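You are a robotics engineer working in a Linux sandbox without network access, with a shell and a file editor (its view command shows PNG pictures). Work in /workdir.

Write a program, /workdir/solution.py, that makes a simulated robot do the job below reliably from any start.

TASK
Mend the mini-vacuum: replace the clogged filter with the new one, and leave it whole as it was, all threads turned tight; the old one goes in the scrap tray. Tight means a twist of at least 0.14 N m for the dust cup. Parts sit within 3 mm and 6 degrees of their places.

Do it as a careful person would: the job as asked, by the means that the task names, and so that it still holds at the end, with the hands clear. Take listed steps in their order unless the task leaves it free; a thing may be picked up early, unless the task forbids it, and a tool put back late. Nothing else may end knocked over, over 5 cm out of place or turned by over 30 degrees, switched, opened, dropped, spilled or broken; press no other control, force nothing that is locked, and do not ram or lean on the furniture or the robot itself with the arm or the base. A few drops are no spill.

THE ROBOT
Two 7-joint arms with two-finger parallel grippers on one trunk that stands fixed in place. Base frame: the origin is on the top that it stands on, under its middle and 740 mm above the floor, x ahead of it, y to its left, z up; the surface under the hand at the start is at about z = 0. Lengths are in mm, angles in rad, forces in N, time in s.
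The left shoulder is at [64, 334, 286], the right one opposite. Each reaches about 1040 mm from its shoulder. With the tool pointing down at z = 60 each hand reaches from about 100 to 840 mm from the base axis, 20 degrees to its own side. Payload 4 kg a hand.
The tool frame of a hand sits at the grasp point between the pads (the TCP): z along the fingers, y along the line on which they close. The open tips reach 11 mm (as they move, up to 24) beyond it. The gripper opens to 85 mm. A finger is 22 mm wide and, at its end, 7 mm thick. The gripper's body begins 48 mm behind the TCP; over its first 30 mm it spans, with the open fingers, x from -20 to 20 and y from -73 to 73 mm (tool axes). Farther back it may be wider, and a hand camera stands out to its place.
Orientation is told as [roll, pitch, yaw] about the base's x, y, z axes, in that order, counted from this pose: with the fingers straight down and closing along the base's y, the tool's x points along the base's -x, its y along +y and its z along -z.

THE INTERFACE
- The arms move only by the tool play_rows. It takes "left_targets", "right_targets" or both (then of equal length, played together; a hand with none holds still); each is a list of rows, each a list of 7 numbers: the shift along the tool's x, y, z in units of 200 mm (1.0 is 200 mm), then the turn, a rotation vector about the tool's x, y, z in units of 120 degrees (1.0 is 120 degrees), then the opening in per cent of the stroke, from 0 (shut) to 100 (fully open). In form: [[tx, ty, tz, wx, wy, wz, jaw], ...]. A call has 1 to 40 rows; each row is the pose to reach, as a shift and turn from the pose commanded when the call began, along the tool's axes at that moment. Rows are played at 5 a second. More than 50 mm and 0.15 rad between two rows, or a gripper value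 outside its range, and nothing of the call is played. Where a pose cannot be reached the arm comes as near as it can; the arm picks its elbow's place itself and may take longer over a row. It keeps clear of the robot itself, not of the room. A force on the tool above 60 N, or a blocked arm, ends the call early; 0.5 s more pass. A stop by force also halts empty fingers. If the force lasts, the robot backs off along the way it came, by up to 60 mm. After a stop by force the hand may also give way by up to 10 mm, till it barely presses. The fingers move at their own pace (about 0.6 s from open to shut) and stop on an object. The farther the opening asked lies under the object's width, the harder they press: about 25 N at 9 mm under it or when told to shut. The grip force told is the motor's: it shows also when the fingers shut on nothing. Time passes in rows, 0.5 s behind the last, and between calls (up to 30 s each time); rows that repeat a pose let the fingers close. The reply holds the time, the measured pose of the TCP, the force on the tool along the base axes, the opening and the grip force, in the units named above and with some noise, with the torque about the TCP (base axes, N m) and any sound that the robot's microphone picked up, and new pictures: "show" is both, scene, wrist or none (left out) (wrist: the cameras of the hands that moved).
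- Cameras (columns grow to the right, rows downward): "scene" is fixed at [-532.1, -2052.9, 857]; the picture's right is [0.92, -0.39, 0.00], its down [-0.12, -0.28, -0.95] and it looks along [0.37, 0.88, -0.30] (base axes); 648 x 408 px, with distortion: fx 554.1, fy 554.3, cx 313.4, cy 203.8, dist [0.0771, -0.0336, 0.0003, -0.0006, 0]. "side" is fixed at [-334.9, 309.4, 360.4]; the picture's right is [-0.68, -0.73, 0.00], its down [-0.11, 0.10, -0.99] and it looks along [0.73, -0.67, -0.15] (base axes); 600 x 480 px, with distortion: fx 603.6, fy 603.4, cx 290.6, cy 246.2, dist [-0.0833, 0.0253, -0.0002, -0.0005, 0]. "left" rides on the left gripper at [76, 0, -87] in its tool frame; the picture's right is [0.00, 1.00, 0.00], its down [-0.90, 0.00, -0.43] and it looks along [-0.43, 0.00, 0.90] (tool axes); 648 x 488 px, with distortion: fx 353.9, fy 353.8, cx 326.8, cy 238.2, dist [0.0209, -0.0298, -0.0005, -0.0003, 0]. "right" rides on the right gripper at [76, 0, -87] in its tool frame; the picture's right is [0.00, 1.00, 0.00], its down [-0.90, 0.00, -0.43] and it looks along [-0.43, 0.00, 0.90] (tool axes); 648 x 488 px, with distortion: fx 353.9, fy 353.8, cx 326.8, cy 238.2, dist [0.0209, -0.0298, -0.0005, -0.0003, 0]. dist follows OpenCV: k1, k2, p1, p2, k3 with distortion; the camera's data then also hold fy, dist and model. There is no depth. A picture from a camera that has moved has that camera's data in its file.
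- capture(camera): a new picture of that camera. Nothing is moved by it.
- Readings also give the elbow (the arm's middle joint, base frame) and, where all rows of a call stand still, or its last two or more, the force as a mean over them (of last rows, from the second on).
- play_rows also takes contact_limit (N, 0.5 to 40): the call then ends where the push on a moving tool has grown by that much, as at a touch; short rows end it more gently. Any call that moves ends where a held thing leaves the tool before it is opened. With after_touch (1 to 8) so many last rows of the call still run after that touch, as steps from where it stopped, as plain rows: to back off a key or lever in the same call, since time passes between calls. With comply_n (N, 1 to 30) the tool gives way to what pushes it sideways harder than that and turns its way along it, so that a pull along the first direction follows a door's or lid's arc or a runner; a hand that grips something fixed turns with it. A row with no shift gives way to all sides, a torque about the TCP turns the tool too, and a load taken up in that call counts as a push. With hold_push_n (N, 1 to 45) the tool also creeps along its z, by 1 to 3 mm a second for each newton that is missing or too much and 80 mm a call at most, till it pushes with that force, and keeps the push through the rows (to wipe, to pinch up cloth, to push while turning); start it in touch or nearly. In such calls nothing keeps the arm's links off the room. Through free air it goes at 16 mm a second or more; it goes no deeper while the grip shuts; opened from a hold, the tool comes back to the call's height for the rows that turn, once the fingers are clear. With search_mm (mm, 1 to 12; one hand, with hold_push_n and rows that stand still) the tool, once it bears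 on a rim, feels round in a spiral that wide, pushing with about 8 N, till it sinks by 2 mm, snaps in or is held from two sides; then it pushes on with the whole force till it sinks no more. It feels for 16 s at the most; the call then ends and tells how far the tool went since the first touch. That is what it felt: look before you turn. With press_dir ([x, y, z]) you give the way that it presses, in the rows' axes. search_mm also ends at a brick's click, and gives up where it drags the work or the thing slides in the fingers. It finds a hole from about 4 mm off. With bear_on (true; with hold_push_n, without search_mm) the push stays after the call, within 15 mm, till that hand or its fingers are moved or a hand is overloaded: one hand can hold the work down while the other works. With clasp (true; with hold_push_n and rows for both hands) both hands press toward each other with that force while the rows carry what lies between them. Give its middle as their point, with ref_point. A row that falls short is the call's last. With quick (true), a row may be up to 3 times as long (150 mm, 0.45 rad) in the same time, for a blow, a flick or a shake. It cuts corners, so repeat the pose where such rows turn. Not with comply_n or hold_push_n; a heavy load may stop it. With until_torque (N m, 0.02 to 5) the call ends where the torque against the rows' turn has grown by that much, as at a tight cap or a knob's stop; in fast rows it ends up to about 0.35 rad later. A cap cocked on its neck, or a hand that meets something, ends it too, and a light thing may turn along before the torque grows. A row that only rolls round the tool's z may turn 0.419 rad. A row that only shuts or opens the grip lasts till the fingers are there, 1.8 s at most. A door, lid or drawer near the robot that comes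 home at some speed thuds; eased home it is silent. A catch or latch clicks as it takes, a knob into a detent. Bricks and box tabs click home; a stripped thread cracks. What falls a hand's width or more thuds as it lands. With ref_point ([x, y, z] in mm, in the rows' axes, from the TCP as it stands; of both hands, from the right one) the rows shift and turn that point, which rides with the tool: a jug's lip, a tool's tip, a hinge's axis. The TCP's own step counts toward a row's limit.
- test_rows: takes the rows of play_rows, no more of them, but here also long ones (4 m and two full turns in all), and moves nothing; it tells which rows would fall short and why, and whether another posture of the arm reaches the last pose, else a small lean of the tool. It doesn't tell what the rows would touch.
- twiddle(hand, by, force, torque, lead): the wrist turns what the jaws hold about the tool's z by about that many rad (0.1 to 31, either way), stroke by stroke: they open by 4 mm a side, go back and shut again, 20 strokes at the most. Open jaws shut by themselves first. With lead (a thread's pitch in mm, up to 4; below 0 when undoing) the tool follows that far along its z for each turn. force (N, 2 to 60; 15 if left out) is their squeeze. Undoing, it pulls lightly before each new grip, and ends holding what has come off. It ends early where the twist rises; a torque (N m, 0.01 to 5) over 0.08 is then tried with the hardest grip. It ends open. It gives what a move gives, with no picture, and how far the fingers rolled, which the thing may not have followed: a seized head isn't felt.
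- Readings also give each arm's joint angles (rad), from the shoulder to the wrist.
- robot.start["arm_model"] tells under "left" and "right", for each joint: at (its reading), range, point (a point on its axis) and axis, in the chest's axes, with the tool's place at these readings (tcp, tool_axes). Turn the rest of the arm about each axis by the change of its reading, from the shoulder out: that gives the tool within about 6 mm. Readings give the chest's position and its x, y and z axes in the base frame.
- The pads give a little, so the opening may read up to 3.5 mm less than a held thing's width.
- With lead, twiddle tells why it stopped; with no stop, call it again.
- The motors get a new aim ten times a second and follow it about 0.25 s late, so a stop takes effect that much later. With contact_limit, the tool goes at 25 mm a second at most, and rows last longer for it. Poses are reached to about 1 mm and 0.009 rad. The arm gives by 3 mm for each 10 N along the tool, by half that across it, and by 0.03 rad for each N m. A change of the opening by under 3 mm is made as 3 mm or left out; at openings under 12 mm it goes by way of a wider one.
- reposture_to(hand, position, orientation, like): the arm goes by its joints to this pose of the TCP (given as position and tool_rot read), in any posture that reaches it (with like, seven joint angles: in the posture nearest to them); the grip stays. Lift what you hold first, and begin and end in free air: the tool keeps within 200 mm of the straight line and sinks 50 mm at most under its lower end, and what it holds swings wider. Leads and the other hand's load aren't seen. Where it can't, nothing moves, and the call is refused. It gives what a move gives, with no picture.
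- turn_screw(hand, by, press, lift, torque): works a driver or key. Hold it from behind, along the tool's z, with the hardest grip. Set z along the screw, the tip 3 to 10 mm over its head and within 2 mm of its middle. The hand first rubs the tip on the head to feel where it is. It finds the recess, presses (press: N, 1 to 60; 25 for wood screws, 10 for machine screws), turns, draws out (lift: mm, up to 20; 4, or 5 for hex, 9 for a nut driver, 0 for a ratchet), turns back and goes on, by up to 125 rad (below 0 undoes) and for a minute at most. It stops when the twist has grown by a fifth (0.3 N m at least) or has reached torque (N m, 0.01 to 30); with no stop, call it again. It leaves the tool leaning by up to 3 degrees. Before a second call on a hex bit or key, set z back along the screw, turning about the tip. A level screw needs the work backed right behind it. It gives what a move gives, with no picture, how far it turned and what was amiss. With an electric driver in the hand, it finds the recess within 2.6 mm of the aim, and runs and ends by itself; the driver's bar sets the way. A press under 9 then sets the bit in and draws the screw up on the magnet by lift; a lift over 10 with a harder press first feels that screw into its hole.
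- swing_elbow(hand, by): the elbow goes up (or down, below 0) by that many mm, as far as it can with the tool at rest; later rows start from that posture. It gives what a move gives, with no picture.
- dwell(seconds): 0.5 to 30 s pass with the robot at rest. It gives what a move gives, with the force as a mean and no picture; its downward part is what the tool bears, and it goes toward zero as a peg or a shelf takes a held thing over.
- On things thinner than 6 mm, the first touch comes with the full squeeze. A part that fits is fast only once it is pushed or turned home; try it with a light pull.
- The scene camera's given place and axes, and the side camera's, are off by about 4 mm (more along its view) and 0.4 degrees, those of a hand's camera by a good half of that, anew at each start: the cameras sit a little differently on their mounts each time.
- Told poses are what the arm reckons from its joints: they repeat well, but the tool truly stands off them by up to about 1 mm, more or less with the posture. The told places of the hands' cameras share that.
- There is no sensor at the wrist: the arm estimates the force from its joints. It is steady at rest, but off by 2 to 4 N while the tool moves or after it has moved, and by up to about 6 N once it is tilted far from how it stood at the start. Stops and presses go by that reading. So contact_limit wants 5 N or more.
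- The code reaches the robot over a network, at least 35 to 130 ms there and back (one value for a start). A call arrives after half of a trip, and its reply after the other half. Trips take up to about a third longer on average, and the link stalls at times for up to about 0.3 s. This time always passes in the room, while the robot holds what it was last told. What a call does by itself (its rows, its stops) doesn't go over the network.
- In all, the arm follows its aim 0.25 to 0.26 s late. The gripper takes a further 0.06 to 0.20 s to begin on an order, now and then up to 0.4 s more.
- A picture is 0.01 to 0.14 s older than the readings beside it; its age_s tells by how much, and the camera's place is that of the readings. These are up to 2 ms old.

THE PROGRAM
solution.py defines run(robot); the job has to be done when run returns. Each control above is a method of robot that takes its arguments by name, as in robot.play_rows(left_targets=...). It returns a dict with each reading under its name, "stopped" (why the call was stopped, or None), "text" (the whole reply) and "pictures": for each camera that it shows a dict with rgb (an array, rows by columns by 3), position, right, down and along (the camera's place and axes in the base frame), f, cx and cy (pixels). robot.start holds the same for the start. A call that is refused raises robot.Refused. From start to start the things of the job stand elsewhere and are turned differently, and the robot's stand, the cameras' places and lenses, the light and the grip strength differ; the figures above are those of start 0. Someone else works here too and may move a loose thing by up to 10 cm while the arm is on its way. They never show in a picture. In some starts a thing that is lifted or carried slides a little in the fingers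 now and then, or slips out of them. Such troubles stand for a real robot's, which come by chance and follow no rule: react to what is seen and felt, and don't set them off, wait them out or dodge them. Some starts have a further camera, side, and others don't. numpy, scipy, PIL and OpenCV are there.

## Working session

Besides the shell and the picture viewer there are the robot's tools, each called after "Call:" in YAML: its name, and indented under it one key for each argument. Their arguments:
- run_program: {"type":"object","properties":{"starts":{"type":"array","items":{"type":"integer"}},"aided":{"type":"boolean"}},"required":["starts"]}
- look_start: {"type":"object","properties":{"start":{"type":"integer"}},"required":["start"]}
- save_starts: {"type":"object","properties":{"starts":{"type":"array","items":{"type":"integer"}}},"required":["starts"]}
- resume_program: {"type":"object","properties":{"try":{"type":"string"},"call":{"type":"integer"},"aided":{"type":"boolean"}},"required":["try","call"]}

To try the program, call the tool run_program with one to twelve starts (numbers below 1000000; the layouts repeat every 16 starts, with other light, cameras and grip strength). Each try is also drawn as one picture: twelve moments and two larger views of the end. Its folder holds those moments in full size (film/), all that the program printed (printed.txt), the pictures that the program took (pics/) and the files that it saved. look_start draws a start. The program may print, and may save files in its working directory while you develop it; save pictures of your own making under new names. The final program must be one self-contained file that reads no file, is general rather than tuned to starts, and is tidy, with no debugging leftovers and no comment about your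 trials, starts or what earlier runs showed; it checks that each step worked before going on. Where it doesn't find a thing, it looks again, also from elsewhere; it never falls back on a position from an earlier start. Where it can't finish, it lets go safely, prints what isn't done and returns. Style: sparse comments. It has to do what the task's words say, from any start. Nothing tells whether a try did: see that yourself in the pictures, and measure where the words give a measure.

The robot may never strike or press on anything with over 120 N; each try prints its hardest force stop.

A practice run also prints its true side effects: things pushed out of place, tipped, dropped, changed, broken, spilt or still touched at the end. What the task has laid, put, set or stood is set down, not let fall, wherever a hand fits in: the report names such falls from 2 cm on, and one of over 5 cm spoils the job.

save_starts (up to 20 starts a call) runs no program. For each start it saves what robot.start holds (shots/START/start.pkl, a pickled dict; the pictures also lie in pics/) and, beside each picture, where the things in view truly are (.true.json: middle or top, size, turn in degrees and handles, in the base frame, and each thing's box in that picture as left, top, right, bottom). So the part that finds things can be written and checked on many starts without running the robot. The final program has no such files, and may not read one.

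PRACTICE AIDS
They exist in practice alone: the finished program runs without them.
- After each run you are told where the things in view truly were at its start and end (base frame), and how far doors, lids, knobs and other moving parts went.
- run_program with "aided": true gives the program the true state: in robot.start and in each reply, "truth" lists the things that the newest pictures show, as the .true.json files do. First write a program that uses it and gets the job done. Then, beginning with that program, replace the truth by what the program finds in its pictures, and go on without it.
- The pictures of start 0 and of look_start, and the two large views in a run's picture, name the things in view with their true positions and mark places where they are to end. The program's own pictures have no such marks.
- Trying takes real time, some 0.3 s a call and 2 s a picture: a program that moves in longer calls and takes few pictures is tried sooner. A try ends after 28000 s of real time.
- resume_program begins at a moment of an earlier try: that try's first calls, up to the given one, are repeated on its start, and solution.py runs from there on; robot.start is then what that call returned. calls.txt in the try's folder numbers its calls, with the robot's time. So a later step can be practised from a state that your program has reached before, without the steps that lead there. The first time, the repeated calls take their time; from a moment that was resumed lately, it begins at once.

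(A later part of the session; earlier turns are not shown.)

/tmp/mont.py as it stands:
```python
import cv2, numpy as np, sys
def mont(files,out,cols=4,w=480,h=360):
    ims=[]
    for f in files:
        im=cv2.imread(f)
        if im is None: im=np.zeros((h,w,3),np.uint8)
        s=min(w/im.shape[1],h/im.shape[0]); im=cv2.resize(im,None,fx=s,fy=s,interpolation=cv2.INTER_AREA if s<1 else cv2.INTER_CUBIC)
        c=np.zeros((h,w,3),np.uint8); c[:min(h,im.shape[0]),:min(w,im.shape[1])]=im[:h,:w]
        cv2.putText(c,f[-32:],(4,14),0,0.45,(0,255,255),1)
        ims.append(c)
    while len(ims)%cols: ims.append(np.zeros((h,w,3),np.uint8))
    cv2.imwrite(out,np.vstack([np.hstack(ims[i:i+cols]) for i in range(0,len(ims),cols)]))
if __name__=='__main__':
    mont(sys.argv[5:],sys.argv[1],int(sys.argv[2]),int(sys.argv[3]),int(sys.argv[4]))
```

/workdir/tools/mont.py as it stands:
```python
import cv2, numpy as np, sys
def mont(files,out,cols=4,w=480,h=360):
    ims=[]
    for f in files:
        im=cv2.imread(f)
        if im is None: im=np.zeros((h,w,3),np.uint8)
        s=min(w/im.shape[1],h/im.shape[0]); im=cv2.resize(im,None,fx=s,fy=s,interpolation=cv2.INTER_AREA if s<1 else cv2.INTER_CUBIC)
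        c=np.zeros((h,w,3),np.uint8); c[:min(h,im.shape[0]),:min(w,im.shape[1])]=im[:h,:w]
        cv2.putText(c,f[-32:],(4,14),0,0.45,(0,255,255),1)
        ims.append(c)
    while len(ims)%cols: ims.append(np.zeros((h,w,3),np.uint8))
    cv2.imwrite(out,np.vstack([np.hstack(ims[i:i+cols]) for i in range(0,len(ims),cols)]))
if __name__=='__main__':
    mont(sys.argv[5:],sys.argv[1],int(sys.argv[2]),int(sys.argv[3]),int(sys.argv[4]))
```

Call:
run_program:
  starts: [116,117,118,119,120,121,122,123,124,125,126,127]
  aided: true

```text
start 116: the program ran to its end; ended at 324 s after 202 calls; force stops 0; side effects: none; picture: runs/025_start116/film.png
truly, at the start (base frame, mm): vacuum motor unit middle [280.0, -200.0, 69.0], turned -90.0 degrees; new filter middle [184.0, -147.0, 30.0], turned 19.0 degrees; dust cup middle [280.0, -200.0, 168.0], turned -90.0 degrees; crevice nozzle middle [280.0, -200.0, 227.0], turned -90.0 degrees; scrap top [229.0, -332.0, 4.0], turned -114.0 degrees; mophead leaflet middle [389.0, -660.0, 133.0], turned -90.0 degrees; blue spray head middle [360.0, 9.0, 56.0], turned -90.0 degrees; green spray head middle [435.0, 9.0, 56.0], turned -90.0 degrees; yellow spray head middle [285.0, 9.0, 56.0], turned -90.0 degrees; vacuum leaflet middle [585.0, -197.0, 133.0], turned -93.0 degrees; peg board middle [360.0, 5.0, 26.0], turned -90.0 degrees; dosing cup middle [205.0, -5.0, 28.0], turned -90.0 degrees
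truly, at the end (base frame, mm): vacuum motor unit middle [280.0, -199.0, 69.0], turned -92.0 degrees; new filter middle [279.0, -199.0, 140.0], turned -51.0 degrees; dust cup middle [280.0, -199.0, 168.0], turned -170.0 degrees; crevice nozzle middle [280.0, -199.0, 227.0], turned -170.0 degrees; clogged filter middle [230.0, -332.0, 34.0], turned -127.0 degrees; scrap top [229.0, -332.0, 4.0], turned -114.0 degrees; yellow spray head middle [285.0, 9.0, 56.0], turned -90.0 degrees; scrap tray middle [229.0, -332.0, 15.0], turned -114.0 degrees; blue spray head middle [360.0, 9.0, 56.0], turned -90.0 degrees; dosing cup middle [205.0, -5.0, 28.0], turned -90.0 degrees; green spray head middle [435.0, 9.0, 56.0], turned -90.0 degrees; peg board middle [360.0, 5.0, 26.0], turned -90.0 degrees; vacuum leaflet middle [585.0, -197.0, 133.0], turned -93.0 degrees; sprayer leaflet middle [619.0, 250.0, 133.0], turned -90.0 degrees; swivel post middle [170.0, -450.0, 28.0], turned 0.0 degrees; green screw collar middle [205.0, 70.0, 18.0], turned -90.0 degrees
calls 202 sim 324 real 643 cpu 7

start 117: the program ran to its end; ended at 205 s after 146 calls; force stops 0; side effects: sv foam is still touched; picture: runs/025_start117/film.png
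truly, at the start (base frame, mm): vacuum motor unit middle [280.0, -200.0, 69.0], turned -90.0 degrees; new filter middle [165.0, -236.0, 30.0], turned -57.0 degrees; dust cup middle [280.0, -200.0, 168.0], turned -90.0 degrees; crevice nozzle middle [280.0, -200.0, 227.0], turned -90.0 degrees; scrap top [377.0, -364.0, 4.0], turned -87.0 degrees; blue spray head middle [360.0, 9.0, 56.0], turned -90.0 degrees; green spray head middle [435.0, 9.0, 56.0], turned -90.0 degrees; yellow spray head middle [285.0, 9.0, 56.0], turned -90.0 degrees; mophead leaflet middle [389.0, -660.0, 133.0], turned -90.0 degrees; scrap tray middle [377.0, -364.0, 15.0], turned -87.0 degrees; swivel post middle [170.0, -450.0, 28.0], turned 0.0 degrees; peg board middle [360.0, 5.0, 26.0], turned -90.0 degrees
truly, at the end (base frame, mm): vacuum motor unit middle [280.0, -200.0, 69.0], turned -90.0 degrees; new filter middle [279.0, -199.0, 140.0], turned -116.0 degrees; foam sleeve middle [279.0, -200.0, 326.0], turned -83.0 degrees; mesh shroud middle [405.0, -110.0, 30.0], turned -36.0 degrees; dust cup middle [418.0, -237.0, 50.0], turned -56.0 degrees; crevice nozzle middle [418.0, -237.0, 109.0], turned -56.0 degrees; clogged filter middle [377.0, -365.0, 34.0], turned -85.0 degrees; scrap top [377.0, -364.0, 4.0], turned -87.0 degrees; yellow spray head middle [285.0, 9.0, 56.0], turned -90.0 degrees; blue spray head middle [360.0, 9.0, 56.0], turned -90.0 degrees; sprayer leaflet middle [619.0, 250.0, 133.0], turned -90.0 degrees; green spray head middle [435.0, 9.0, 56.0], turned -90.0 degrees; dosing cup middle [205.0, -5.0, 28.0], turned -90.0 degrees; scrap tray middle [377.0, -364.0, 15.0], turned -87.0 degrees; peg board middle [360.0, 5.0, 26.0], turned -90.0 degrees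; vacuum leaflet middle [599.0, -290.0, 133.0], turned -90.0 degrees
calls 146 sim 205 real 343 cpu 5 Dropped('the foam sleeve slipped out of the fingers')

start 118: the program ran to its end; ended at 118 s after 76 calls; force stops 0; side effects: none; picture: runs/025_start118/film.png
truly, at the start (base frame, mm): vacuum motor unit middle [330.0, -200.0, 69.0], turned -90.0 degrees; new filter middle [188.0, -392.0, 30.0], turned 53.0 degrees; dust cup middle [330.0, -200.0, 168.0], turned -90.0 degrees; crevice nozzle middle [330.0, -200.0, 227.0], turned -90.0 degrees; scrap top [330.0, -357.0, 4.0], turned -95.0 degrees; blue spray head middle [410.0, 9.0, 56.0], turned -90.0 degrees; yellow spray head middle [335.0, 9.0, 56.0], turned -90.0 degrees; green spray head middle [485.0, 9.0, 56.0], turned -90.0 degrees; scrap tray middle [330.0, -357.0, 15.0], turned -95.0 degrees; swivel post middle [220.0, -450.0, 28.0], turned 0.0 degrees; mophead leaflet middle [439.0, -660.0, 133.0], turned -90.0 degrees; dosing cup middle [255.0, -5.0, 28.0], turned -90.0 degrees; peg board middle [410.0, 5.0, 26.0], turned -90.0 degrees
truly, at the end (base frame, mm): vacuum motor unit middle [330.0, -200.0, 69.0], turned -90.0 degrees; new filter middle [188.0, -392.0, 30.0], turned 53.0 degrees; foam sleeve middle [330.0, -200.0, 140.0], turned -90.0 degrees; mesh shroud middle [444.0, -113.0, 30.0], turned -48.0 degrees; dust cup middle [160.0, -83.0, 50.0], turned 22.0 degrees; crevice nozzle middle [160.0, -83.0, 109.0], turned 22.0 degrees; clogged filter middle [330.0, -200.0, 140.0], turned -90.0 degrees; scrap top [330.0, -357.0, 4.0], turned -95.0 degrees; green spray head middle [485.0, 9.0, 56.0], turned -90.0 degrees; blue spray head middle [410.0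, 9.0, 56.0], turned -90.0 degrees; peg board middle [410.0, 5.0, 26.0], turned -90.0 degrees; yellow spray head middle [335.0, 9.0, 56.0], turned -90.0 degrees; vacuum leaflet middle [650.0, -215.0, 133.0], turned -86.0 degrees; dosing cup middle [255.0, -5.0, 28.0], turned -90.0 degrees; green screw collar middle [255.0, 70.0, 18.0], turned -90.0 degrees; scrap tray middle [330.0, -357.0, 15.0], turned -95.0 degrees
calls 76 sim 118 real 253 cpu 3 Dropped('the mesh shroud slipped out of the fingers')

start 119: the program ran to its end; ended at 334 s after 200 calls; force stops 0; side effects: none; picture: runs/025_start119/film.png
truly, at the start (base frame, mm): vacuum motor unit middle [280.0, -300.0, 69.0], turned -90.0 degrees; new filter middle [140.0, -341.0, 30.0], turned -48.0 degrees; dust cup middle [280.0, -300.0, 168.0], turned -90.0 degrees; crevice nozzle middle [280.0, -300.0, 227.0], turned -90.0 degrees; scrap top [269.0, -428.0, 4.0], turned 15.0 degrees; blue spray head middle [360.0, -91.0, 56.0], turned -90.0 degrees; green spray head middle [435.0, -91.0, 56.0], turned -90.0 degrees; yellow spray head middle [285.0, -91.0, 56.0], turned -90.0 degrees; scrap tray middle [269.0, -428.0, 15.0], turned 15.0 degrees; swivel post middle [170.0, -550.0, 28.0], turned 0.0 degrees; peg board middle [360.0, -95.0, 26.0], turned -90.0 degrees
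truly, at the end (base frame, mm): vacuum motor unit middle [280.0, -300.0, 69.0], turned -90.0 degrees; new filter middle [281.0, -300.0, 140.0], turned -23.0 degrees; dust cup middle [280.0, -300.0, 168.0], turned -129.0 degrees; crevice nozzle middle [280.0, -300.0, 227.0], turned -129.0 degrees; clogged filter middle [269.0, -428.0, 34.0], turned -150.0 degrees; scrap top [269.0, -428.0, 4.0], turned 15.0 degrees; yellow spray head middle [285.0, -91.0, 56.0], turned -90.0 degrees; scrap tray middle [269.0, -428.0, 15.0], turned 15.0 degrees; blue spray head middle [360.0, -91.0, 56.0], turned -90.0 degrees; dosing cup middle [205.0, -105.0, 28.0], turned -90.0 degrees; green spray head middle [435.0, -91.0, 56.0], turned -90.0 degrees; peg board middle [360.0, -95.0, 26.0], turned -90.0 degrees; sprayer leaflet middle [619.0, 150.0, 133.0], turned -90.0 degrees; vacuum leaflet middle [610.0, -313.0, 133.0], turned -90.0 degrees; swivel post middle [170.0, -550.0, 28.0], turned 0.0 degrees; green screw collar middle [205.0, -30.0, 18.0], turned -90.0 degrees
calls 200 sim 334 real 611 cpu 5

start 120: the program ran to its end; ended at 306 s after 203 calls; force stops 0; side effects: none; picture: runs/025_start120/film.png
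truly, at the start (base frame, mm): vacuum motor unit middle [230.0, -200.0, 69.0], turned -90.0 degrees; new filter middle [335.0, -217.0, 30.0], turned 131.0 degrees; dust cup middle [230.0, -200.0, 168.0], turned -90.0 degrees; crevice nozzle middle [230.0, -200.0, 227.0], turned -90.0 degrees; scrap top [249.0, -347.0, 4.0], turned -158.0 degrees; green spray head middle [385.0, 9.0, 56.0], turned -90.0 degrees; blue spray head middle [310.0, 9.0, 56.0], turned -90.0 degrees; yellow spray head middle [235.0, 9.0, 56.0], turned -90.0 degrees; mophead leaflet middle [339.0, -660.0, 133.0], turned -90.0 degrees; vacuum leaflet middle [561.0, -213.0, 133.0], turned -90.0 degrees; scrap tray middle [249.0, -347.0, 15.0], turned -158.0 degrees; peg board middle [310.0, 5.0, 26.0], turned -90.0 degrees
truly, at the end (base frame, mm): vacuum motor unit middle [230.0, -200.0, 69.0], turned -90.0 degrees; new filter middle [230.0, -201.0, 140.0], turned 154.0 degrees; dust cup middle [230.0, -200.0, 168.0], turned -145.0 degrees; crevice nozzle middle [230.0, -200.0, 227.0], turned -145.0 degrees; clogged filter middle [250.0, -346.0, 34.0], turned -161.0 degrees; scrap top [249.0, -347.0, 4.0], turned -158.0 degrees; yellow spray head middle [235.0, 9.0, 56.0], turned -90.0 degrees; blue spray head middle [310.0, 9.0, 56.0], turned -90.0 degrees; scrap tray middle [249.0, -347.0, 15.0], turned -158.0 degrees; dosing cup middle [155.0, -5.0, 28.0], turned -90.0 degrees; green spray head middle [385.0, 9.0, 56.0], turned -90.0 degrees; peg board middle [310.0, 5.0, 26.0], turned -90.0 degrees; sprayer leaflet middle [569.0, 250.0, 133.0], turned -90.0 degrees; vacuum leaflet middle [561.0, -213.0, 133.0], turned -90.0 degrees; green screw collar middle [155.0, 70.0, 18.0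], turned -90.0 degrees; cloth gripper middle [40.0, -450.0, 8.0], turned -90.0 degrees
calls 203 sim 306 real 595 cpu 5

start 121: the program ran to its end; ended at 225 s after 153 calls; force stops 0; side effects: none; picture: runs/025_start121/film.png
truly, at the start (base frame, mm): vacuum motor unit middle [230.0, -200.0, 69.0], turned -90.0 degrees; new filter middle [309.0, -181.0, 30.0], turned -3.0 degrees; dust cup middle [230.0, -200.0, 168.0], turned -90.0 degrees; crevice nozzle middle [230.0, -200.0, 227.0], turned -90.0 degrees; scrap top [278.0, -350.0, 4.0], turned -124.0 degrees; mophead leaflet middle [339.0, -660.0, 133.0], turned -90.0 degrees; green spray head middle [385.0, 9.0, 56.0], turned -90.0 degrees; blue spray head middle [310.0, 9.0, 56.0], turned -90.0 degrees; yellow spray head middle [235.0, 9.0, 56.0], turned -90.0 degrees; scrap tray middle [278.0, -350.0, 15.0], turned -124.0 degrees; swivel post middle [120.0, -450.0, 28.0], turned 0.0 degrees; vacuum leaflet middle [546.0, -221.0, 133.0], turned -91.0 degrees; peg board middle [310.0, 5.0, 26.0], turned -90.0 degrees; mop frame middle [90.0, -645.0, 24.0], turned -90.0 degrees
truly, at the end (base frame, mm): vacuum motor unit middle [230.0, -200.0, 69.0], turned -89.0 degrees; new filter middle [229.0, -201.0, 140.0], turned 6.0 degrees; foam sleeve middle [237.0, -195.0, 182.0], turned -81.0 degrees; mesh shroud middle [369.0, -96.0, 30.0], turned -40.0 degrees; dust cup middle [103.0, -98.0, 50.0], turned 58.0 degrees; crevice nozzle middle [103.0, -98.0, 109.0], turned 58.0 degrees; clogged filter middle [278.0, -350.0, 34.0], turned -137.0 degrees; scrap top [278.0, -350.0, 4.0], turned -124.0 degrees; yellow spray head middle [235.0, 9.0, 56.0], turned -90.0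 degrees; blue spray head middle [310.0, 9.0, 56.0], turned -90.0 degrees; sprayer leaflet middle [569.0, 250.0, 133.0], turned -90.0 degrees; scrap tray middle [278.0, -350.0, 15.0], turned -124.0 degrees; green spray head middle [385.0, 9.0, 56.0], turned -90.0 degrees; dosing cup middle [155.0, -5.0, 28.0], turned -90.0 degrees; peg board middle [310.0, 5.0, 26.0], turned -90.0 degrees; vacuum leaflet middle [546.0, -221.0, 133.0], turned -91.0 degrees
calls 153 sim 224 real 385 cpu 4 Trouble("tipped {'name': 'foam sleeve', 'centre': [237.0, -195.0, 182.0], 'size': [36.0, 36.0, 44.0], 'yaw': -81.0, 'tilt': 25, 'foot_top_z': [152.0,

start 122: the program ran to its end; ended at 347 s after 199 calls; force stops 0; side effects: none; picture: runs/025_start122/film.png
truly, at the start (base frame, mm): vacuum motor unit middle [330.0, -300.0, 69.0], turned -90.0 degrees; new filter middle [331.0, -404.0, 30.0], turned 163.0 degrees; dust cup middle [330.0, -300.0, 168.0], turned -90.0 degrees; crevice nozzle middle [330.0, -300.0, 227.0], turned -90.0 degrees; scrap top [183.0, -433.0, 4.0], turned -106.0 degrees; mophead leaflet middle [439.0, -760.0, 133.0], turned -90.0 degrees; yellow spray head middle [335.0, -91.0, 56.0], turned -90.0 degrees; blue spray head middle [410.0, -91.0, 56.0], turned -90.0 degrees; swivel post middle [220.0, -550.0, 28.0], turned 0.0 degrees; green spray head middle [485.0, -91.0, 56.0], turned -90.0 degrees; vacuum leaflet middle [649.0, -313.0, 133.0], turned -96.0 degrees; scrap tray middle [183.0, -433.0, 15.0], turned -106.0 degrees; dosing cup middle [255.0, -105.0, 28.0], turned -90.0 degrees; peg board middle [410.0, -95.0, 26.0], turned -90.0 degrees; cloth gripper middle [140.0, -550.0, 8.0], turned -90.0 degrees; green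 screw collar middle [255.0, -30.0, 18.0], turned -90.0 degrees
truly, at the end (base frame, mm): vacuum motor unit middle [330.0, -300.0, 69.0], turned -90.0 degrees; new filter middle [329.0, -300.0, 140.0], turned -142.0 degrees; dust cup middle [330.0, -300.0, 168.0], turned -133.0 degrees; crevice nozzle middle [330.0, -300.0, 227.0], turned -133.0 degrees; clogged filter middle [183.0, -433.0, 34.0], turned -132.0 degrees; scrap top [183.0, -433.0, 4.0], turned -106.0 degrees; yellow spray head middle [335.0, -91.0, 56.0], turned -90.0 degrees; blue spray head middle [410.0, -91.0, 56.0], turned -90.0 degrees; dosing cup middle [255.0, -105.0, 28.0], turned -90.0 degrees; green spray head middle [485.0, -91.0, 56.0], turned -90.0 degrees; scrap tray middle [183.0, -433.0, 15.0], turned -106.0 degrees; peg board middle [410.0, -95.0, 26.0], turned -90.0 degrees; vacuum leaflet middle [649.0, -313.0, 133.0], turned -96.0 degrees; swivel post middle [220.0, -550.0, 28.0], turned 0.0 degrees; sprayer leaflet middle [669.0, 150.0, 133.0], turned -90.0 degrees; green screw collar middle [255.0, -30.0, 18.0], turned -90.0 degrees
calls 199 sim 347 real 639 cpu 8

start 123: the program ran to its end; ended at 190 s after 138 calls; force stops 0; side effects: sv foam is still touched; picture: runs/025_start123/film.png
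truly, at the start (base frame, mm): vacuum motor unit middle [330.0, -250.0, 69.0], turned -90.0 degrees; new filter middle [172.0, -246.0, 30.0], turned 139.0 degrees; dust cup middle [330.0, -250.0, 168.0], turned -90.0 degrees; crevice nozzle middle [330.0, -250.0, 227.0], turned -90.0 degrees; scrap top [283.0, -381.0, 4.0], turned -100.0 degrees; mophead leaflet middle [439.0, -710.0, 133.0], turned -90.0 degrees; blue spray head middle [410.0, -41.0, 56.0], turned -90.0 degrees; yellow spray head middle [335.0, -41.0, 56.0], turned -90.0 degrees; swivel post middle [220.0, -500.0, 28.0], turned 0.0 degrees; green spray head middle [485.0, -41.0, 56.0], turned -90.0 degrees; scrap tray middle [283.0, -381.0, 15.0], turned -100.0 degrees; light switch rocker middle [785.0, -700.0, 453.0], turned to 7.0 degrees (shut -7.0, open 7.0); dosing cup middle [255.0, -55.0, 28.0], turned -90.0 degrees; peg board middle [410.0, -45.0, 26.0], turned -90.0 degrees; mop frame middle [190.0, -695.0, 24.0], turned -90.0 degrees; cloth gripper middle [140.0, -500.0, 8.0], turned -90.0 degrees
truly, at the end (base frame, mm): vacuum motor unit middle [330.0, -250.0, 69.0], turned -90.0 degrees; new filter middle [330.0, -250.0, 140.0], turned 117.0 degrees; foam sleeve middle [467.0, -274.0, 122.0], turned -71.0 degrees; mesh shroud middle [455.0, -161.0, 30.0], turned -24.0 degrees; dust cup middle [454.0, -371.0, 50.0], turned -22.0 degrees; crevice nozzle middle [454.0, -371.0, 109.0], turned -22.0 degrees; clogged filter middle [284.0, -381.0, 34.0], turned -120.0 degrees; scrap top [283.0, -381.0, 4.0], turned -100.0 degrees; vacuum leaflet middle [641.0, -251.0, 133.0], turned -93.0 degrees; green spray head middle [485.0, -41.0, 56.0], turned -90.0 degrees; scrap tray middle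 [283.0, -381.0, 15.0], turned -100.0 degrees; blue spray head middle [410.0, -41.0, 56.0], turned -90.0 degrees; peg board middle [410.0, -45.0, 26.0], turned -90.0 degrees; yellow spray head middle [335.0, -41.0, 56.0], turned -90.0 degrees; dosing cup middle [255.0, -55.0, 28.0], turned -90.0 degrees; swivel post middle [220.0, -500.0, 28.0], turned 0.0 degrees
truly, parts that move: light switch rocker turns from -7 (shut) to 7 (open) degrees: 7 at the start, 7 to 7 on the way, 7 at the end
calls 138 sim 189 real 322 cpu 6 Trouble('the fingers missed the foam sleeve')

start 124: the program ran to its end; ended at 316 s after 203 calls; force stops 0; side effects: none; picture: runs/025_start124/film.png
truly, at the start (base frame, mm): vacuum motor unit middle [330.0, -200.0, 69.0], turned -90.0 degrees; new filter middle [189.0, -360.0, 30.0], turned -156.0 degrees; dust cup middle [330.0, -200.0, 168.0], turned -90.0 degrees; crevice nozzle middle [330.0, -200.0, 227.0], turned -90.0 degrees; scrap top [299.0, -335.0, 4.0], turned -98.0 degrees; green spray head middle [485.0, 9.0, 56.0], turned -90.0 degrees; blue spray head middle [410.0, 9.0, 56.0], turned -90.0 degrees; yellow spray head middle [335.0, 9.0, 56.0], turned -90.0 degrees; mophead leaflet middle [439.0, -660.0, 133.0], turned -90.0 degrees; peg board middle [410.0, 5.0, 26.0], turned -90.0 degrees; vacuum leaflet middle [654.0, -199.0, 133.0], turned -87.0 degrees; swivel post middle [220.0, -450.0, 28.0], turned 0.0 degrees; dosing cup middle [255.0, -5.0, 28.0], turned -90.0 degrees; scrap tray middle [299.0, -335.0, 15.0], turned -98.0 degrees; green screw collar middle [255.0, 70.0, 18.0], turned -90.0 degrees
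truly, at the end (base frame, mm): vacuum motor unit middle [330.0, -200.0, 69.0], turned -91.0 degrees; new filter middle [329.0, -200.0, 140.0], turned -120.0 degrees; dust cup middle [330.0, -200.0, 168.0], turned -168.0 degrees; crevice nozzle middle [330.0, -200.0, 227.0], turned -168.0 degrees; clogged filter middle [315.0, -338.0, 34.0], turned -121.0 degrees; scrap top [299.0, -335.0, 4.0], turned -98.0 degrees; yellow spray head middle [335.0, 9.0, 56.0], turned -90.0 degrees; scrap tray middle [299.0, -335.0, 15.0], turned -98.0 degrees; blue spray head middle [410.0, 9.0, 56.0], turned -90.0 degrees; dosing cup middle [255.0, -5.0, 28.0], turned -90.0 degrees; green spray head middle [485.0, 9.0, 56.0], turned -90.0 degrees; peg board middle [410.0, 5.0, 26.0], turned -90.0 degrees; vacuum leaflet middle [654.0, -199.0, 133.0], turned -87.0 degrees; swivel post middle [220.0, -450.0, 28.0], turned 0.0 degrees; sprayer leaflet middle [669.0, 250.0, 133.0], turned -90.0 degrees; green screw collar middle [255.0, 70.0, 18.0], turned -90.0 degrees
calls 203 sim 316 real 615 cpu 8

start 125: the program ran to its end; ended at 326 s after 200 calls; force stops 0; side effects: none; picture: runs/025_start125/film.png
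truly, at the start (base frame, mm): vacuum motor unit middle [280.0, -250.0, 69.0], turned -90.0 degrees; new filter middle [340.0, -195.0, 30.0], turned -22.0 degrees; dust cup middle [280.0, -250.0, 168.0], turned -90.0 degrees; crevice nozzle middle [280.0, -250.0, 227.0], turned -90.0 degrees; scrap top [411.0, -343.0, 4.0], turned -88.0 degrees; blue spray head middle [360.0, -41.0, 56.0], turned -90.0 degrees; green spray head middle [435.0, -41.0, 56.0], turned -90.0 degrees; yellow spray head middle [285.0, -41.0, 56.0], turned -90.0 degrees; mophead leaflet middle [389.0, -710.0, 133.0], turned -90.0 degrees; light switch rocker middle [735.0, -700.0, 453.0], turned to 7.0 degrees (shut -7.0, open 7.0); scrap tray middle [411.0, -343.0, 15.0], turned -88.0 degrees; peg board middle [360.0, -45.0, 26.0], turned -90.0 degrees; vacuum leaflet middle [597.0, -267.0, 133.0], turned -89.0 degrees; dosing cup middle [205.0, -55.0, 28.0], turned -90.0 degrees; swivel post middle [170.0, -500.0, 28.0], turned 0.0 degrees
truly, at the end (base frame, mm): vacuum motor unit middle [279.0, -250.0, 69.0], turned -96.0 degrees; new filter middle [280.0, -250.0, 140.0], turned -7.0 degrees; dust cup middle [279.0, -250.0, 168.0], turned -165.0 degrees; crevice nozzle middle [279.0, -250.0, 227.0], turned -165.0 degrees; clogged filter middle [411.0, -342.0, 34.0], turned -132.0 degrees; scrap top [411.0, -343.0, 4.0], turned -88.0 degrees; yellow spray head middle [285.0, -41.0, 56.0], turned -90.0 degrees; blue spray head middle [360.0, -41.0, 56.0], turned -90.0 degrees; scrap tray middle [411.0, -343.0, 15.0], turned -88.0 degrees; dosing cup middle [205.0, -55.0, 28.0], turned -90.0 degrees; green spray head middle [435.0, -41.0, 56.0], turned -90.0 degrees; peg board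 middle [360.0, -45.0, 26.0], turned -90.0 degrees; sprayer leaflet middle [619.0, 200.0, 133.0], turned -90.0 degrees; vacuum leaflet middle [597.0, -267.0, 133.0], turned -89.0 degrees; swivel post middle [170.0, -500.0, 28.0], turned 0.0 degrees; green screw collar middle [205.0, 20.0, 18.0], turned -90.0 degrees
truly, parts that move: light switch rocker turns from -7 (shut) to 7 (open) degrees: 7 at the start, 7 to 7 on the way, 7 at the end
calls 200 sim 326 real 646 cpu 6

start 126: the program ran to its end; ended at 307 s after 202 calls; force stops 0; side effects: none; picture: runs/025_start126/film.png
truly, at the start (base frame, mm): vacuum motor unit middle [230.0, -200.0, 69.0], turned -90.0 degrees; new filter middle [102.0, -176.0, 30.0], turned -139.0 degrees; dust cup middle [230.0, -200.0, 168.0], turned -90.0 degrees; crevice nozzle middle [230.0, -200.0, 227.0], turned -90.0 degrees; scrap top [255.0, -326.0, 4.0], turned 166.0 degrees; green spray head middle [385.0, 9.0, 56.0], turned -90.0 degrees; blue spray head middle [310.0, 9.0, 56.0], turned -90.0 degrees; yellow spray head middle [235.0, 9.0, 56.0], turned -90.0 degrees; light switch rocker middle [685.0, -650.0, 453.0], turned to 7.0 degrees (shut -7.0, open 7.0); vacuum leaflet middle [559.0, -306.0, 133.0], turned -93.0 degrees; peg board middle [310.0, 5.0, 26.0], turned -90.0 degrees; sprayer leaflet middle [569.0, 250.0, 133.0], turned -90.0 degrees; mophead leaflet middle [339.0, -660.0, 133.0], turned -90.0 degrees
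truly, at the end (base frame, mm): vacuum motor unit middle [230.0, -200.0, 69.0], turned -91.0 degrees; new filter middle [230.0, -201.0, 140.0], turned -178.0 degrees; dust cup middle [230.0, -200.0, 168.0], turned -154.0 degrees; crevice nozzle middle [230.0, -200.0, 227.0], turned -154.0 degrees; clogged filter middle [254.0, -326.0, 34.0], turned -78.0 degrees; scrap top [255.0, -326.0, 4.0], turned 166.0 degrees; yellow spray head middle [235.0, 9.0, 56.0], turned -90.0 degrees; scrap tray middle [255.0, -326.0, 15.0], turned 166.0 degrees; blue spray head middle [310.0, 9.0, 56.0], turned -90.0 degrees; dosing cup middle [155.0, -5.0, 28.0], turned -90.0 degrees; green spray head middle [385.0, 9.0, 56.0], turned -90.0 degrees; peg board middle [310.0, 5.0, 26.0], turned -90.0 degrees; sprayer leaflet middle [569.0, 250.0, 133.0], turned -90.0 degrees; green screw collar middle [155.0, 70.0, 18.0], turned -90.0 degrees; vacuum leaflet middle [559.0, -306.0, 133.0], turned -93.0 degrees; cloth gripper middle [40.0, -450.0, 8.0], turned -90.0 degrees
truly, parts that move: light switch rocker turns from -7 (shut) to 7 (open) degrees: 7 at the start, 7 to 7 on the way, 7 at the end
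calls 202 sim 307 real 629 cpu 5

start 127: the program ran to its end; ended at 345 s after 204 calls; force stops 0; side effects: none; picture: runs/025_start127/film.png
truly, at the start (base frame, mm): vacuum motor unit middle [280.0, -200.0, 69.0], turned -90.0 degrees; new filter middle [159.0, -286.0, 30.0], turned 150.0 degrees; dust cup middle [280.0, -200.0, 168.0], turned -90.0 degrees; crevice nozzle middle [280.0, -200.0, 227.0], turned -90.0 degrees; scrap top [376.0, -353.0, 4.0], turned -67.0 degrees; mophead leaflet middle [389.0, -660.0, 133.0], turned -90.0 degrees; blue spray head middle [360.0, 9.0, 56.0], turned -90.0 degrees; green spray head middle [435.0, 9.0, 56.0], turned -90.0 degrees; yellow spray head middle [285.0, 9.0, 56.0], turned -90.0 degrees; scrap tray middle [376.0, -353.0, 15.0], turned -67.0 degrees; light switch rocker middle [735.0, -650.0, 453.0], turned to 7.0 degrees (shut -7.0, open 7.0); swivel post middle [170.0, -450.0, 28.0], turned 0.0 degrees; peg board middle [360.0, 5.0, 26.0], turned -90.0 degrees; mop frame middle [140.0, -645.0, 24.0], turned -90.0 degrees
truly, at the end (base frame, mm): vacuum motor unit middle [280.0, -200.0, 69.0], turned -86.0 degrees; new filter middle [280.0, -200.0, 140.0], turned -170.0 degrees; dust cup middle [280.0, -200.0, 168.0], turned -165.0 degrees; crevice nozzle middle [280.0, -200.0, 227.0], turned -165.0 degrees; clogged filter middle [376.0, -353.0, 34.0], turned -121.0 degrees; scrap top [376.0, -353.0, 4.0], turned -67.0 degrees; yellow spray head middle [285.0, 9.0, 56.0], turned -90.0 degrees; blue spray head middle [360.0, 9.0, 56.0], turned -90.0 degrees; scrap tray middle [376.0, -353.0, 15.0], turned -67.0 degrees; dosing cup middle [205.0, -5.0, 28.0], turned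 -90.0 degrees; green spray head middle [435.0, 9.0, 56.0], turned -90.0 degrees; peg board middle [360.0, 5.0, 26.0], turned -90.0 degrees; sprayer leaflet middle [619.0, 250.0, 133.0], turned -90.0 degrees; vacuum leaflet middle [608.0, -228.0, 133.0], turned -90.0 degrees; swivel post middle [170.0, -450.0, 28.0], turned 0.0 degrees; green screw collar middle [205.0, 70.0, 18.0], turned -90.0 degrees
truly, parts that move: light switch rocker turns from -7 (shut) to 7 (open) degrees: 7 at the start, 7 to 7 on the way, 7 at the end
calls 204 sim 345 real 734 cpu 6
```

```bash
cd /workdir && python3 tools/sum.py 025 | grep -v "tw " | cut -c1-190; for s in 117 118 121 123; do echo "== $s"; grep -B7 -m1 Traceback runs/025_start$s/log.txt | cut -c1-190; done
```

```text
== 025_start116 calls 202 sim 324 real 643 cpu 7
   slide new filter [16.8  0.  46.7] [17.9  0.  50.1] 0 @ 124 PIC feel_in_hand<lower new filter [2
   short 6.700000000000017 turned -494.99999999999994
== 025_start117 calls 146 sim 205 real 343 cpu 5 Dropped('the foam sleeve slipped out of the fingers')
== 025_start118 calls 76 sim 118 real 253 cpu 3 Dropped('the mesh shroud slipped out of the fingers')
   71 t116 R  lower<put p[458.0 -110.2 84.5] F[0.0 -1.3 4.1] o0.0 ff30.5 q7 1.5 stopped in row 6 (right hand): the held thing left the tool
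   73 t118 R   p[456.7 -109.7 110.0] F[1.4 -0.9 -1.8] o0.0 ff31.8 q7 1.5 stopped in row 2 (right hand): the held thing left the tool
== 025_start119 calls 200 sim 334 real 611 cpu 5
   search 164 [-3.0, 1.1, -10.9] stopped in row 2 (right hand): it sank and bears again, or is held from
   moved? 175 PIC grasp<screw_on mesh shroud [280, -301, 148] y-76 t0
   192 t292 R  twist<screw_on p[279.8 -299.8 206.5] F[0.6 0.2 0.0] o55.7 ff30.9 q7 1.3 stopped in row 5 (right hand): the torque grew by the amount asked
   short 6.5 turned -226.68579869927382
== 025_start120 calls 203 sim 306 real 595 cpu 5
   short 5.700000000000017 turned -494.99999999999994
== 025_start121  Trouble("tipped {'name': 'foam sleeve', 'centre': [237.0, -195.0, 182.0], 'size': [36.0, 36.0, 44.0], 'yaw': -81.0, 'tilt': 25, 'foot_top_z': [152.0,
   search 146 [-0.8, 0.7, -5.1]
== 025_start122 calls 199 sim 347 real 639 cpu 8
   search 163 [1.2, 0.6, -10.7] stopped in row 2 (right hand): it sank and bears again, or is held from 
   191 t305 R  twist<screw_on p[330.0 -300.7 206.8] F[-0.5 0.5 -0.1] o56.0 ff43.5 q7 1.4 stopped in row 3 (right hand): the torque grew by the amount asked
   short 6.100000000000023 turned -200.66698410776283
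== 025_start123 calls 138 sim 189 real 322 cpu 6 Trouble('the fingers missed the foam sleeve')
   slide dust cup [-0.3  0.  84.7] [-0.   0.  87.5] 0 @ 47 PIC feel_in_hand<lower dust cup [454,
   slide new filter [25.2  0.  42.2] [26.8  0.  43. ] 2 @ 123 PIC feel_in_hand<lower new filter [3
== 025_start124 calls 203 sim 316 real 615 cpu 8
   144 t205 R  lower<put p[330.1 -199.9 185.8] F[0.3 0.5 0.4] o34.8 ff5.6 q7 0.4 stopped in row 14 (right hand): the held thing left the tool
   short 6.400000000000006 turned -494.99999999999994
== 025_start125 calls 200 sim 326 real 646 cpu 6
   slide foam sleeve [14.5  0.  37.9] [13.9  0.  34.9] 0 @ 88 PIC feel_in_hand<lower foam sleeve [1
   192 t292 R  twist<screw_on p[280.5 -249.4 204.0] F[0.3 0.8 1.1] o55.6 ff42.5 q7 -2.5 stopped in row 18 (right hand): the torque grew by the amount asked
   short 6.099999999999994 turned -466.1558364794756
== 025_start126 calls 202 sim 307 real 629 cpu 5
   search 163 [-1.0, -0.2, -10.8] stopped in row 2 (right hand): it sank and bears again, or is held fro
   short 6.099999999999966 turned -494.99999999999994
== 025_start127 calls 204 sim 345 real 734 cpu 6
   search 164 [-0.2, -0.2, -0.1]
   short 5.800000000000011 turned -494.99999999999994
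== 117
137 PIC feel_in_hand<grasp 
   in hand foam sleeve [ 0.5  0.  40.2] 0
138 t198 R  lift<transfer p[221.5 -98.3 55.0] r[0.01 -0.00 -1.78] F[-0.6 1.0 -1.7] o32.8 ff1.1 q7 -0.2
139 t200 R  lift<transfer p[220.9 -97.7 124.8] r[0.01 -0.00 -1.78] F[-1.0 0.6 -1.9] o32.8 ff0.6 q7 -0.0
140 PIC feel_in_hand<lift foam sleeve [221, -97, 106] y-35 t0
   in hand foam sleeve [ 0.8  0.  40.8] 0
142 t204 R  travel<go_above p[279.1 -200.1 243.7] r[0.01 -0.00 -2.62] F[-0.4 0.4 0.4] o32.8 ff0.5 q7 0.0
Traceback (most recent call last):
== 118
67 PIC feel_in_hand<lift mesh shroud [330, -200, 234] y-90 t0
   in hand mesh shroud [-0.5  0.  42.4] 0
69 t114 R  travel<go_above p[454.5 -111.0 127.6] r[0.00 0.00 -1.68] F[0.3 -0.4 -0.1] o42.9 ff39.8 q7 1.5
70 PIC feel_in_hand<lower mesh shroud [454, -112, 115] y-30 t0
   in hand mesh shroud [-1.   0.  42.6] 0
71 t116 R  lower<put p[458.0 -110.2 84.5] r[-0.02 0.00 -1.68] F[0.0 -1.3 4.1] o0.0 ff30.5 q7 1.5 stopped in row 6 (right hand): the held thing left the tool
72 t117 R  lower<put p[458.0 -109.7 84.3] r[0.00 0.00 -1.68] F[0.7 -0.8 -0.6] o0.0 ff29.9 q7 1.5 stopped in row 3 (right hand): TOUCH
Traceback (most recent call last):
== 121
143 t195 R  lower<put p[230.0 -201.0 224.0] r[0.00 0.00 -2.51] F[-1.6 -0.1 0.6] o32.3 ff1.6 q7 -0.2
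144 t197 R  lower<put p[230.4 -200.9 198.4] r[0.00 0.00 -2.51] F[-0.8 1.4 1.7] o32.8 ff2.9 q7 -0.2 stopped in row 10 (right hand): the held thing left the tool
145 t198 R  lower<put p[230.1 -201.1 195.8] r[0.00 0.00 -2.51] F[0.9 2.1 1.6] o33.2 ff2.3 q7 -0.1 stopped in row 3 (right hand): TOUCH
146 t219 R  put<transfer p[230.0 -200.0 167.5] r[-0.00 0.01 -2.51] F[0.0 3.3 8.3] o36.0 ff13.3 q7 -0.0 the right tool went since the first touch: [-0.8, 0.7, -5.1]
147 t220 R  grip<let_go p[229.1 -201.9 164.3] r[-0.00 0.00 -2.51] F[-0.4 0.0 0.0] o54.5 ff0.0 q7 -0.0
148 t223 R  let_go<put p[229.3 -201.4 249.8] r[-0.00 0.00 -2.51] F[0.3 1.4 -0.3] o54.5 ff0.0 q7 -0.2
149 PIC let_go<put foam sleeve [237, -195, 182] y-81 t25
Traceback (most recent call last):
== 123
127 t180 R  let_go<put p[328.6 -249.8 245.2] r[0.00 -0.53 -2.83] F[0.5 -0.4 0.9] o43.9 ff0.0 q7 -0.4
128 PIC let_go<put new filter [330, -250, 140] y117 t0
130 t183 R  travel<go_above p[467.6 -273.5 124.9] r[-0.00 -0.00 -2.51] F[0.3 -0.6 1.1] o54.1 ff0.1 q7 -0.1
131 PIC grasp<transfer 
132 t184 R  grasp<transfer p[467.0 -273.9 81.4] r[-0.00 -0.00 -2.51] F[0.0 1.3 0.5] o54.1 ff0.0 q7 -0.2
133 t186 R  grasp<transfer p[467.5 -273.5 39.3] r[-0.00 -0.00 -2.51] F[0.3 0.0 1.1] o54.1 ff0.0 q7 -0.3
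134 t188 R  grip<grasp p[467.5 -273.7 39.5] r[0.00 -0.00 -2.51] F[0.2 0.1 1.4] o31.7 ff1.5 q7 -0.3
Traceback (most recent call last):
```

```bash
cd /workdir
F=($(ls runs/025_start121/pics/*_right.png | tail -n 7)); G=($(ls runs/018_start0/pics/*_right.png | tail -n 3)); python3 tools/mont.py view/a.png 3 648 488 ${F[@]:0:1} ${F[@]:4:2} ${G[@]}; grep -n "sleeve" runs/025_start121/log.txt | tail -8 | cut -c1-200; grep -h "lower<put" runs/025_start12{0,2,4}/log.txt | grep " o3[2-5]" | cut -c1-170
```

```text
87:93 PIC let_go<put foam sleeve [382, -294, 22] y-90 t0
132:   in hand foam sleeve [ 0.   0.  40.1] 0
135:139 PIC feel_in_hand<lift foam sleeve [383, -294, 106] y-90 t0
136:   in hand foam sleeve [ 0.3  0.  40.3] 0
138:142 PIC feel_in_hand<lower foam sleeve [230, -201, 225] y-84 t0
139:   in hand foam sleeve [-0.   0.  40.2] 0
146:149 PIC let_go<put foam sleeve [237, -195, 182] y-81 t25
171:<run_path>.Trouble: tipped {'name': 'foam sleeve', 'centre': [237.0, -195.0, 182.0], 'size': [36.0, 36.0, 44.0], 'yaw': -81.0, 'tilt': 25, 'foot_top_z': [152.0, 213.0]}
89 t130 R  lower<put p[199.8 -99.4 51.6] r[0.00 -0.00 -1.68] F[0.0 0.5 -2.0] o35.3 ff27.2 q7 1.0
90 t132 R  lower<put p[200.1 -99.3 39.5] r[0.00 -0.00 -1.68] F[-2.0 -0.6 0.1] o35.3 ff26.5 q7 1.1 stopped in row 8 (right hand): TOUCH
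143 t192 R  lower<put p[229.4 -200.8 224.3] r[0.00 -0.00 -2.51] F[-1.7 -1.3 -0.9] o32.8 ff1.2 q7 -0.3
144 t195 R  lower<put p[229.2 -201.0 203.8] r[0.00 -0.00 -2.52] F[-2.6 2.3 -1.5] o33.1 ff2.1 q7 -0.3 stopped in row 9 (right hand): the held thing left the tool
145 t199 R  lower<put p[229.8 -201.2 155.0] r[0.00 -0.00 -2.51] F[-1.4 0.8 0.4] o35.6 ff7.1 q7 0.0
89 t146 R  lower<put p[299.8 -196.9 51.8] r[-0.00 -0.00 -1.67] F[-1.1 -0.2 0.9] o35.3 ff43.5 q7 -0.1
90 t148 R  lower<put p[299.7 -197.2 39.8] r[-0.00 -0.00 -1.67] F[-0.9 0.4 1.8] o35.3 ff43.9 q7 -0.1 stopped in row 8 (right hand): TOUCH
143 t217 R  lower<put p[329.6 -300.7 224.5] r[-0.00 -0.01 -3.04] F[-1.2 0.6 1.4] o32.5 ff1.0 q7 -0.1
144 t222 R  lower<put p[330.0 -300.6 154.2] r[-0.00 -0.01 -3.04] F[-1.3 0.3 1.2] o35.3 ff13.8 q7 -0.4
88 t136 R  lower<put p[454.2 -110.6 51.7] r[0.00 -0.00 -1.68] F[-0.9 1.1 0.5] o35.2 ff28.5 q7 1.6
89 t139 R  lower<put p[454.6 -110.4 39.5] r[0.00 -0.00 -1.68] F[0.4 1.5 2.1] o35.2 ff28.9 q7 1.6 stopped in row 8 (right hand): TOUCH
143 t202 R  lower<put p[330.0 -200.3 224.0] r[0.00 -0.01 -2.72] F[-0.4 1.1 0.7] o32.8 ff0.9 q7 0.3
144 t205 R  lower<put p[330.1 -199.9 185.8] r[0.00 -0.01 -2.72] F[0.3 0.5 0.4] o34.8 ff5.6 q7 0.4 stopped in row 14 (right hand): the held thing left the tool
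145 t208 R  lower<put p[330.3 -199.9 154.8] r[0.00 -0.00 -2.72] F[-1.2 0.3 4.2] o35.2 ff6.8 q7 0.5
```

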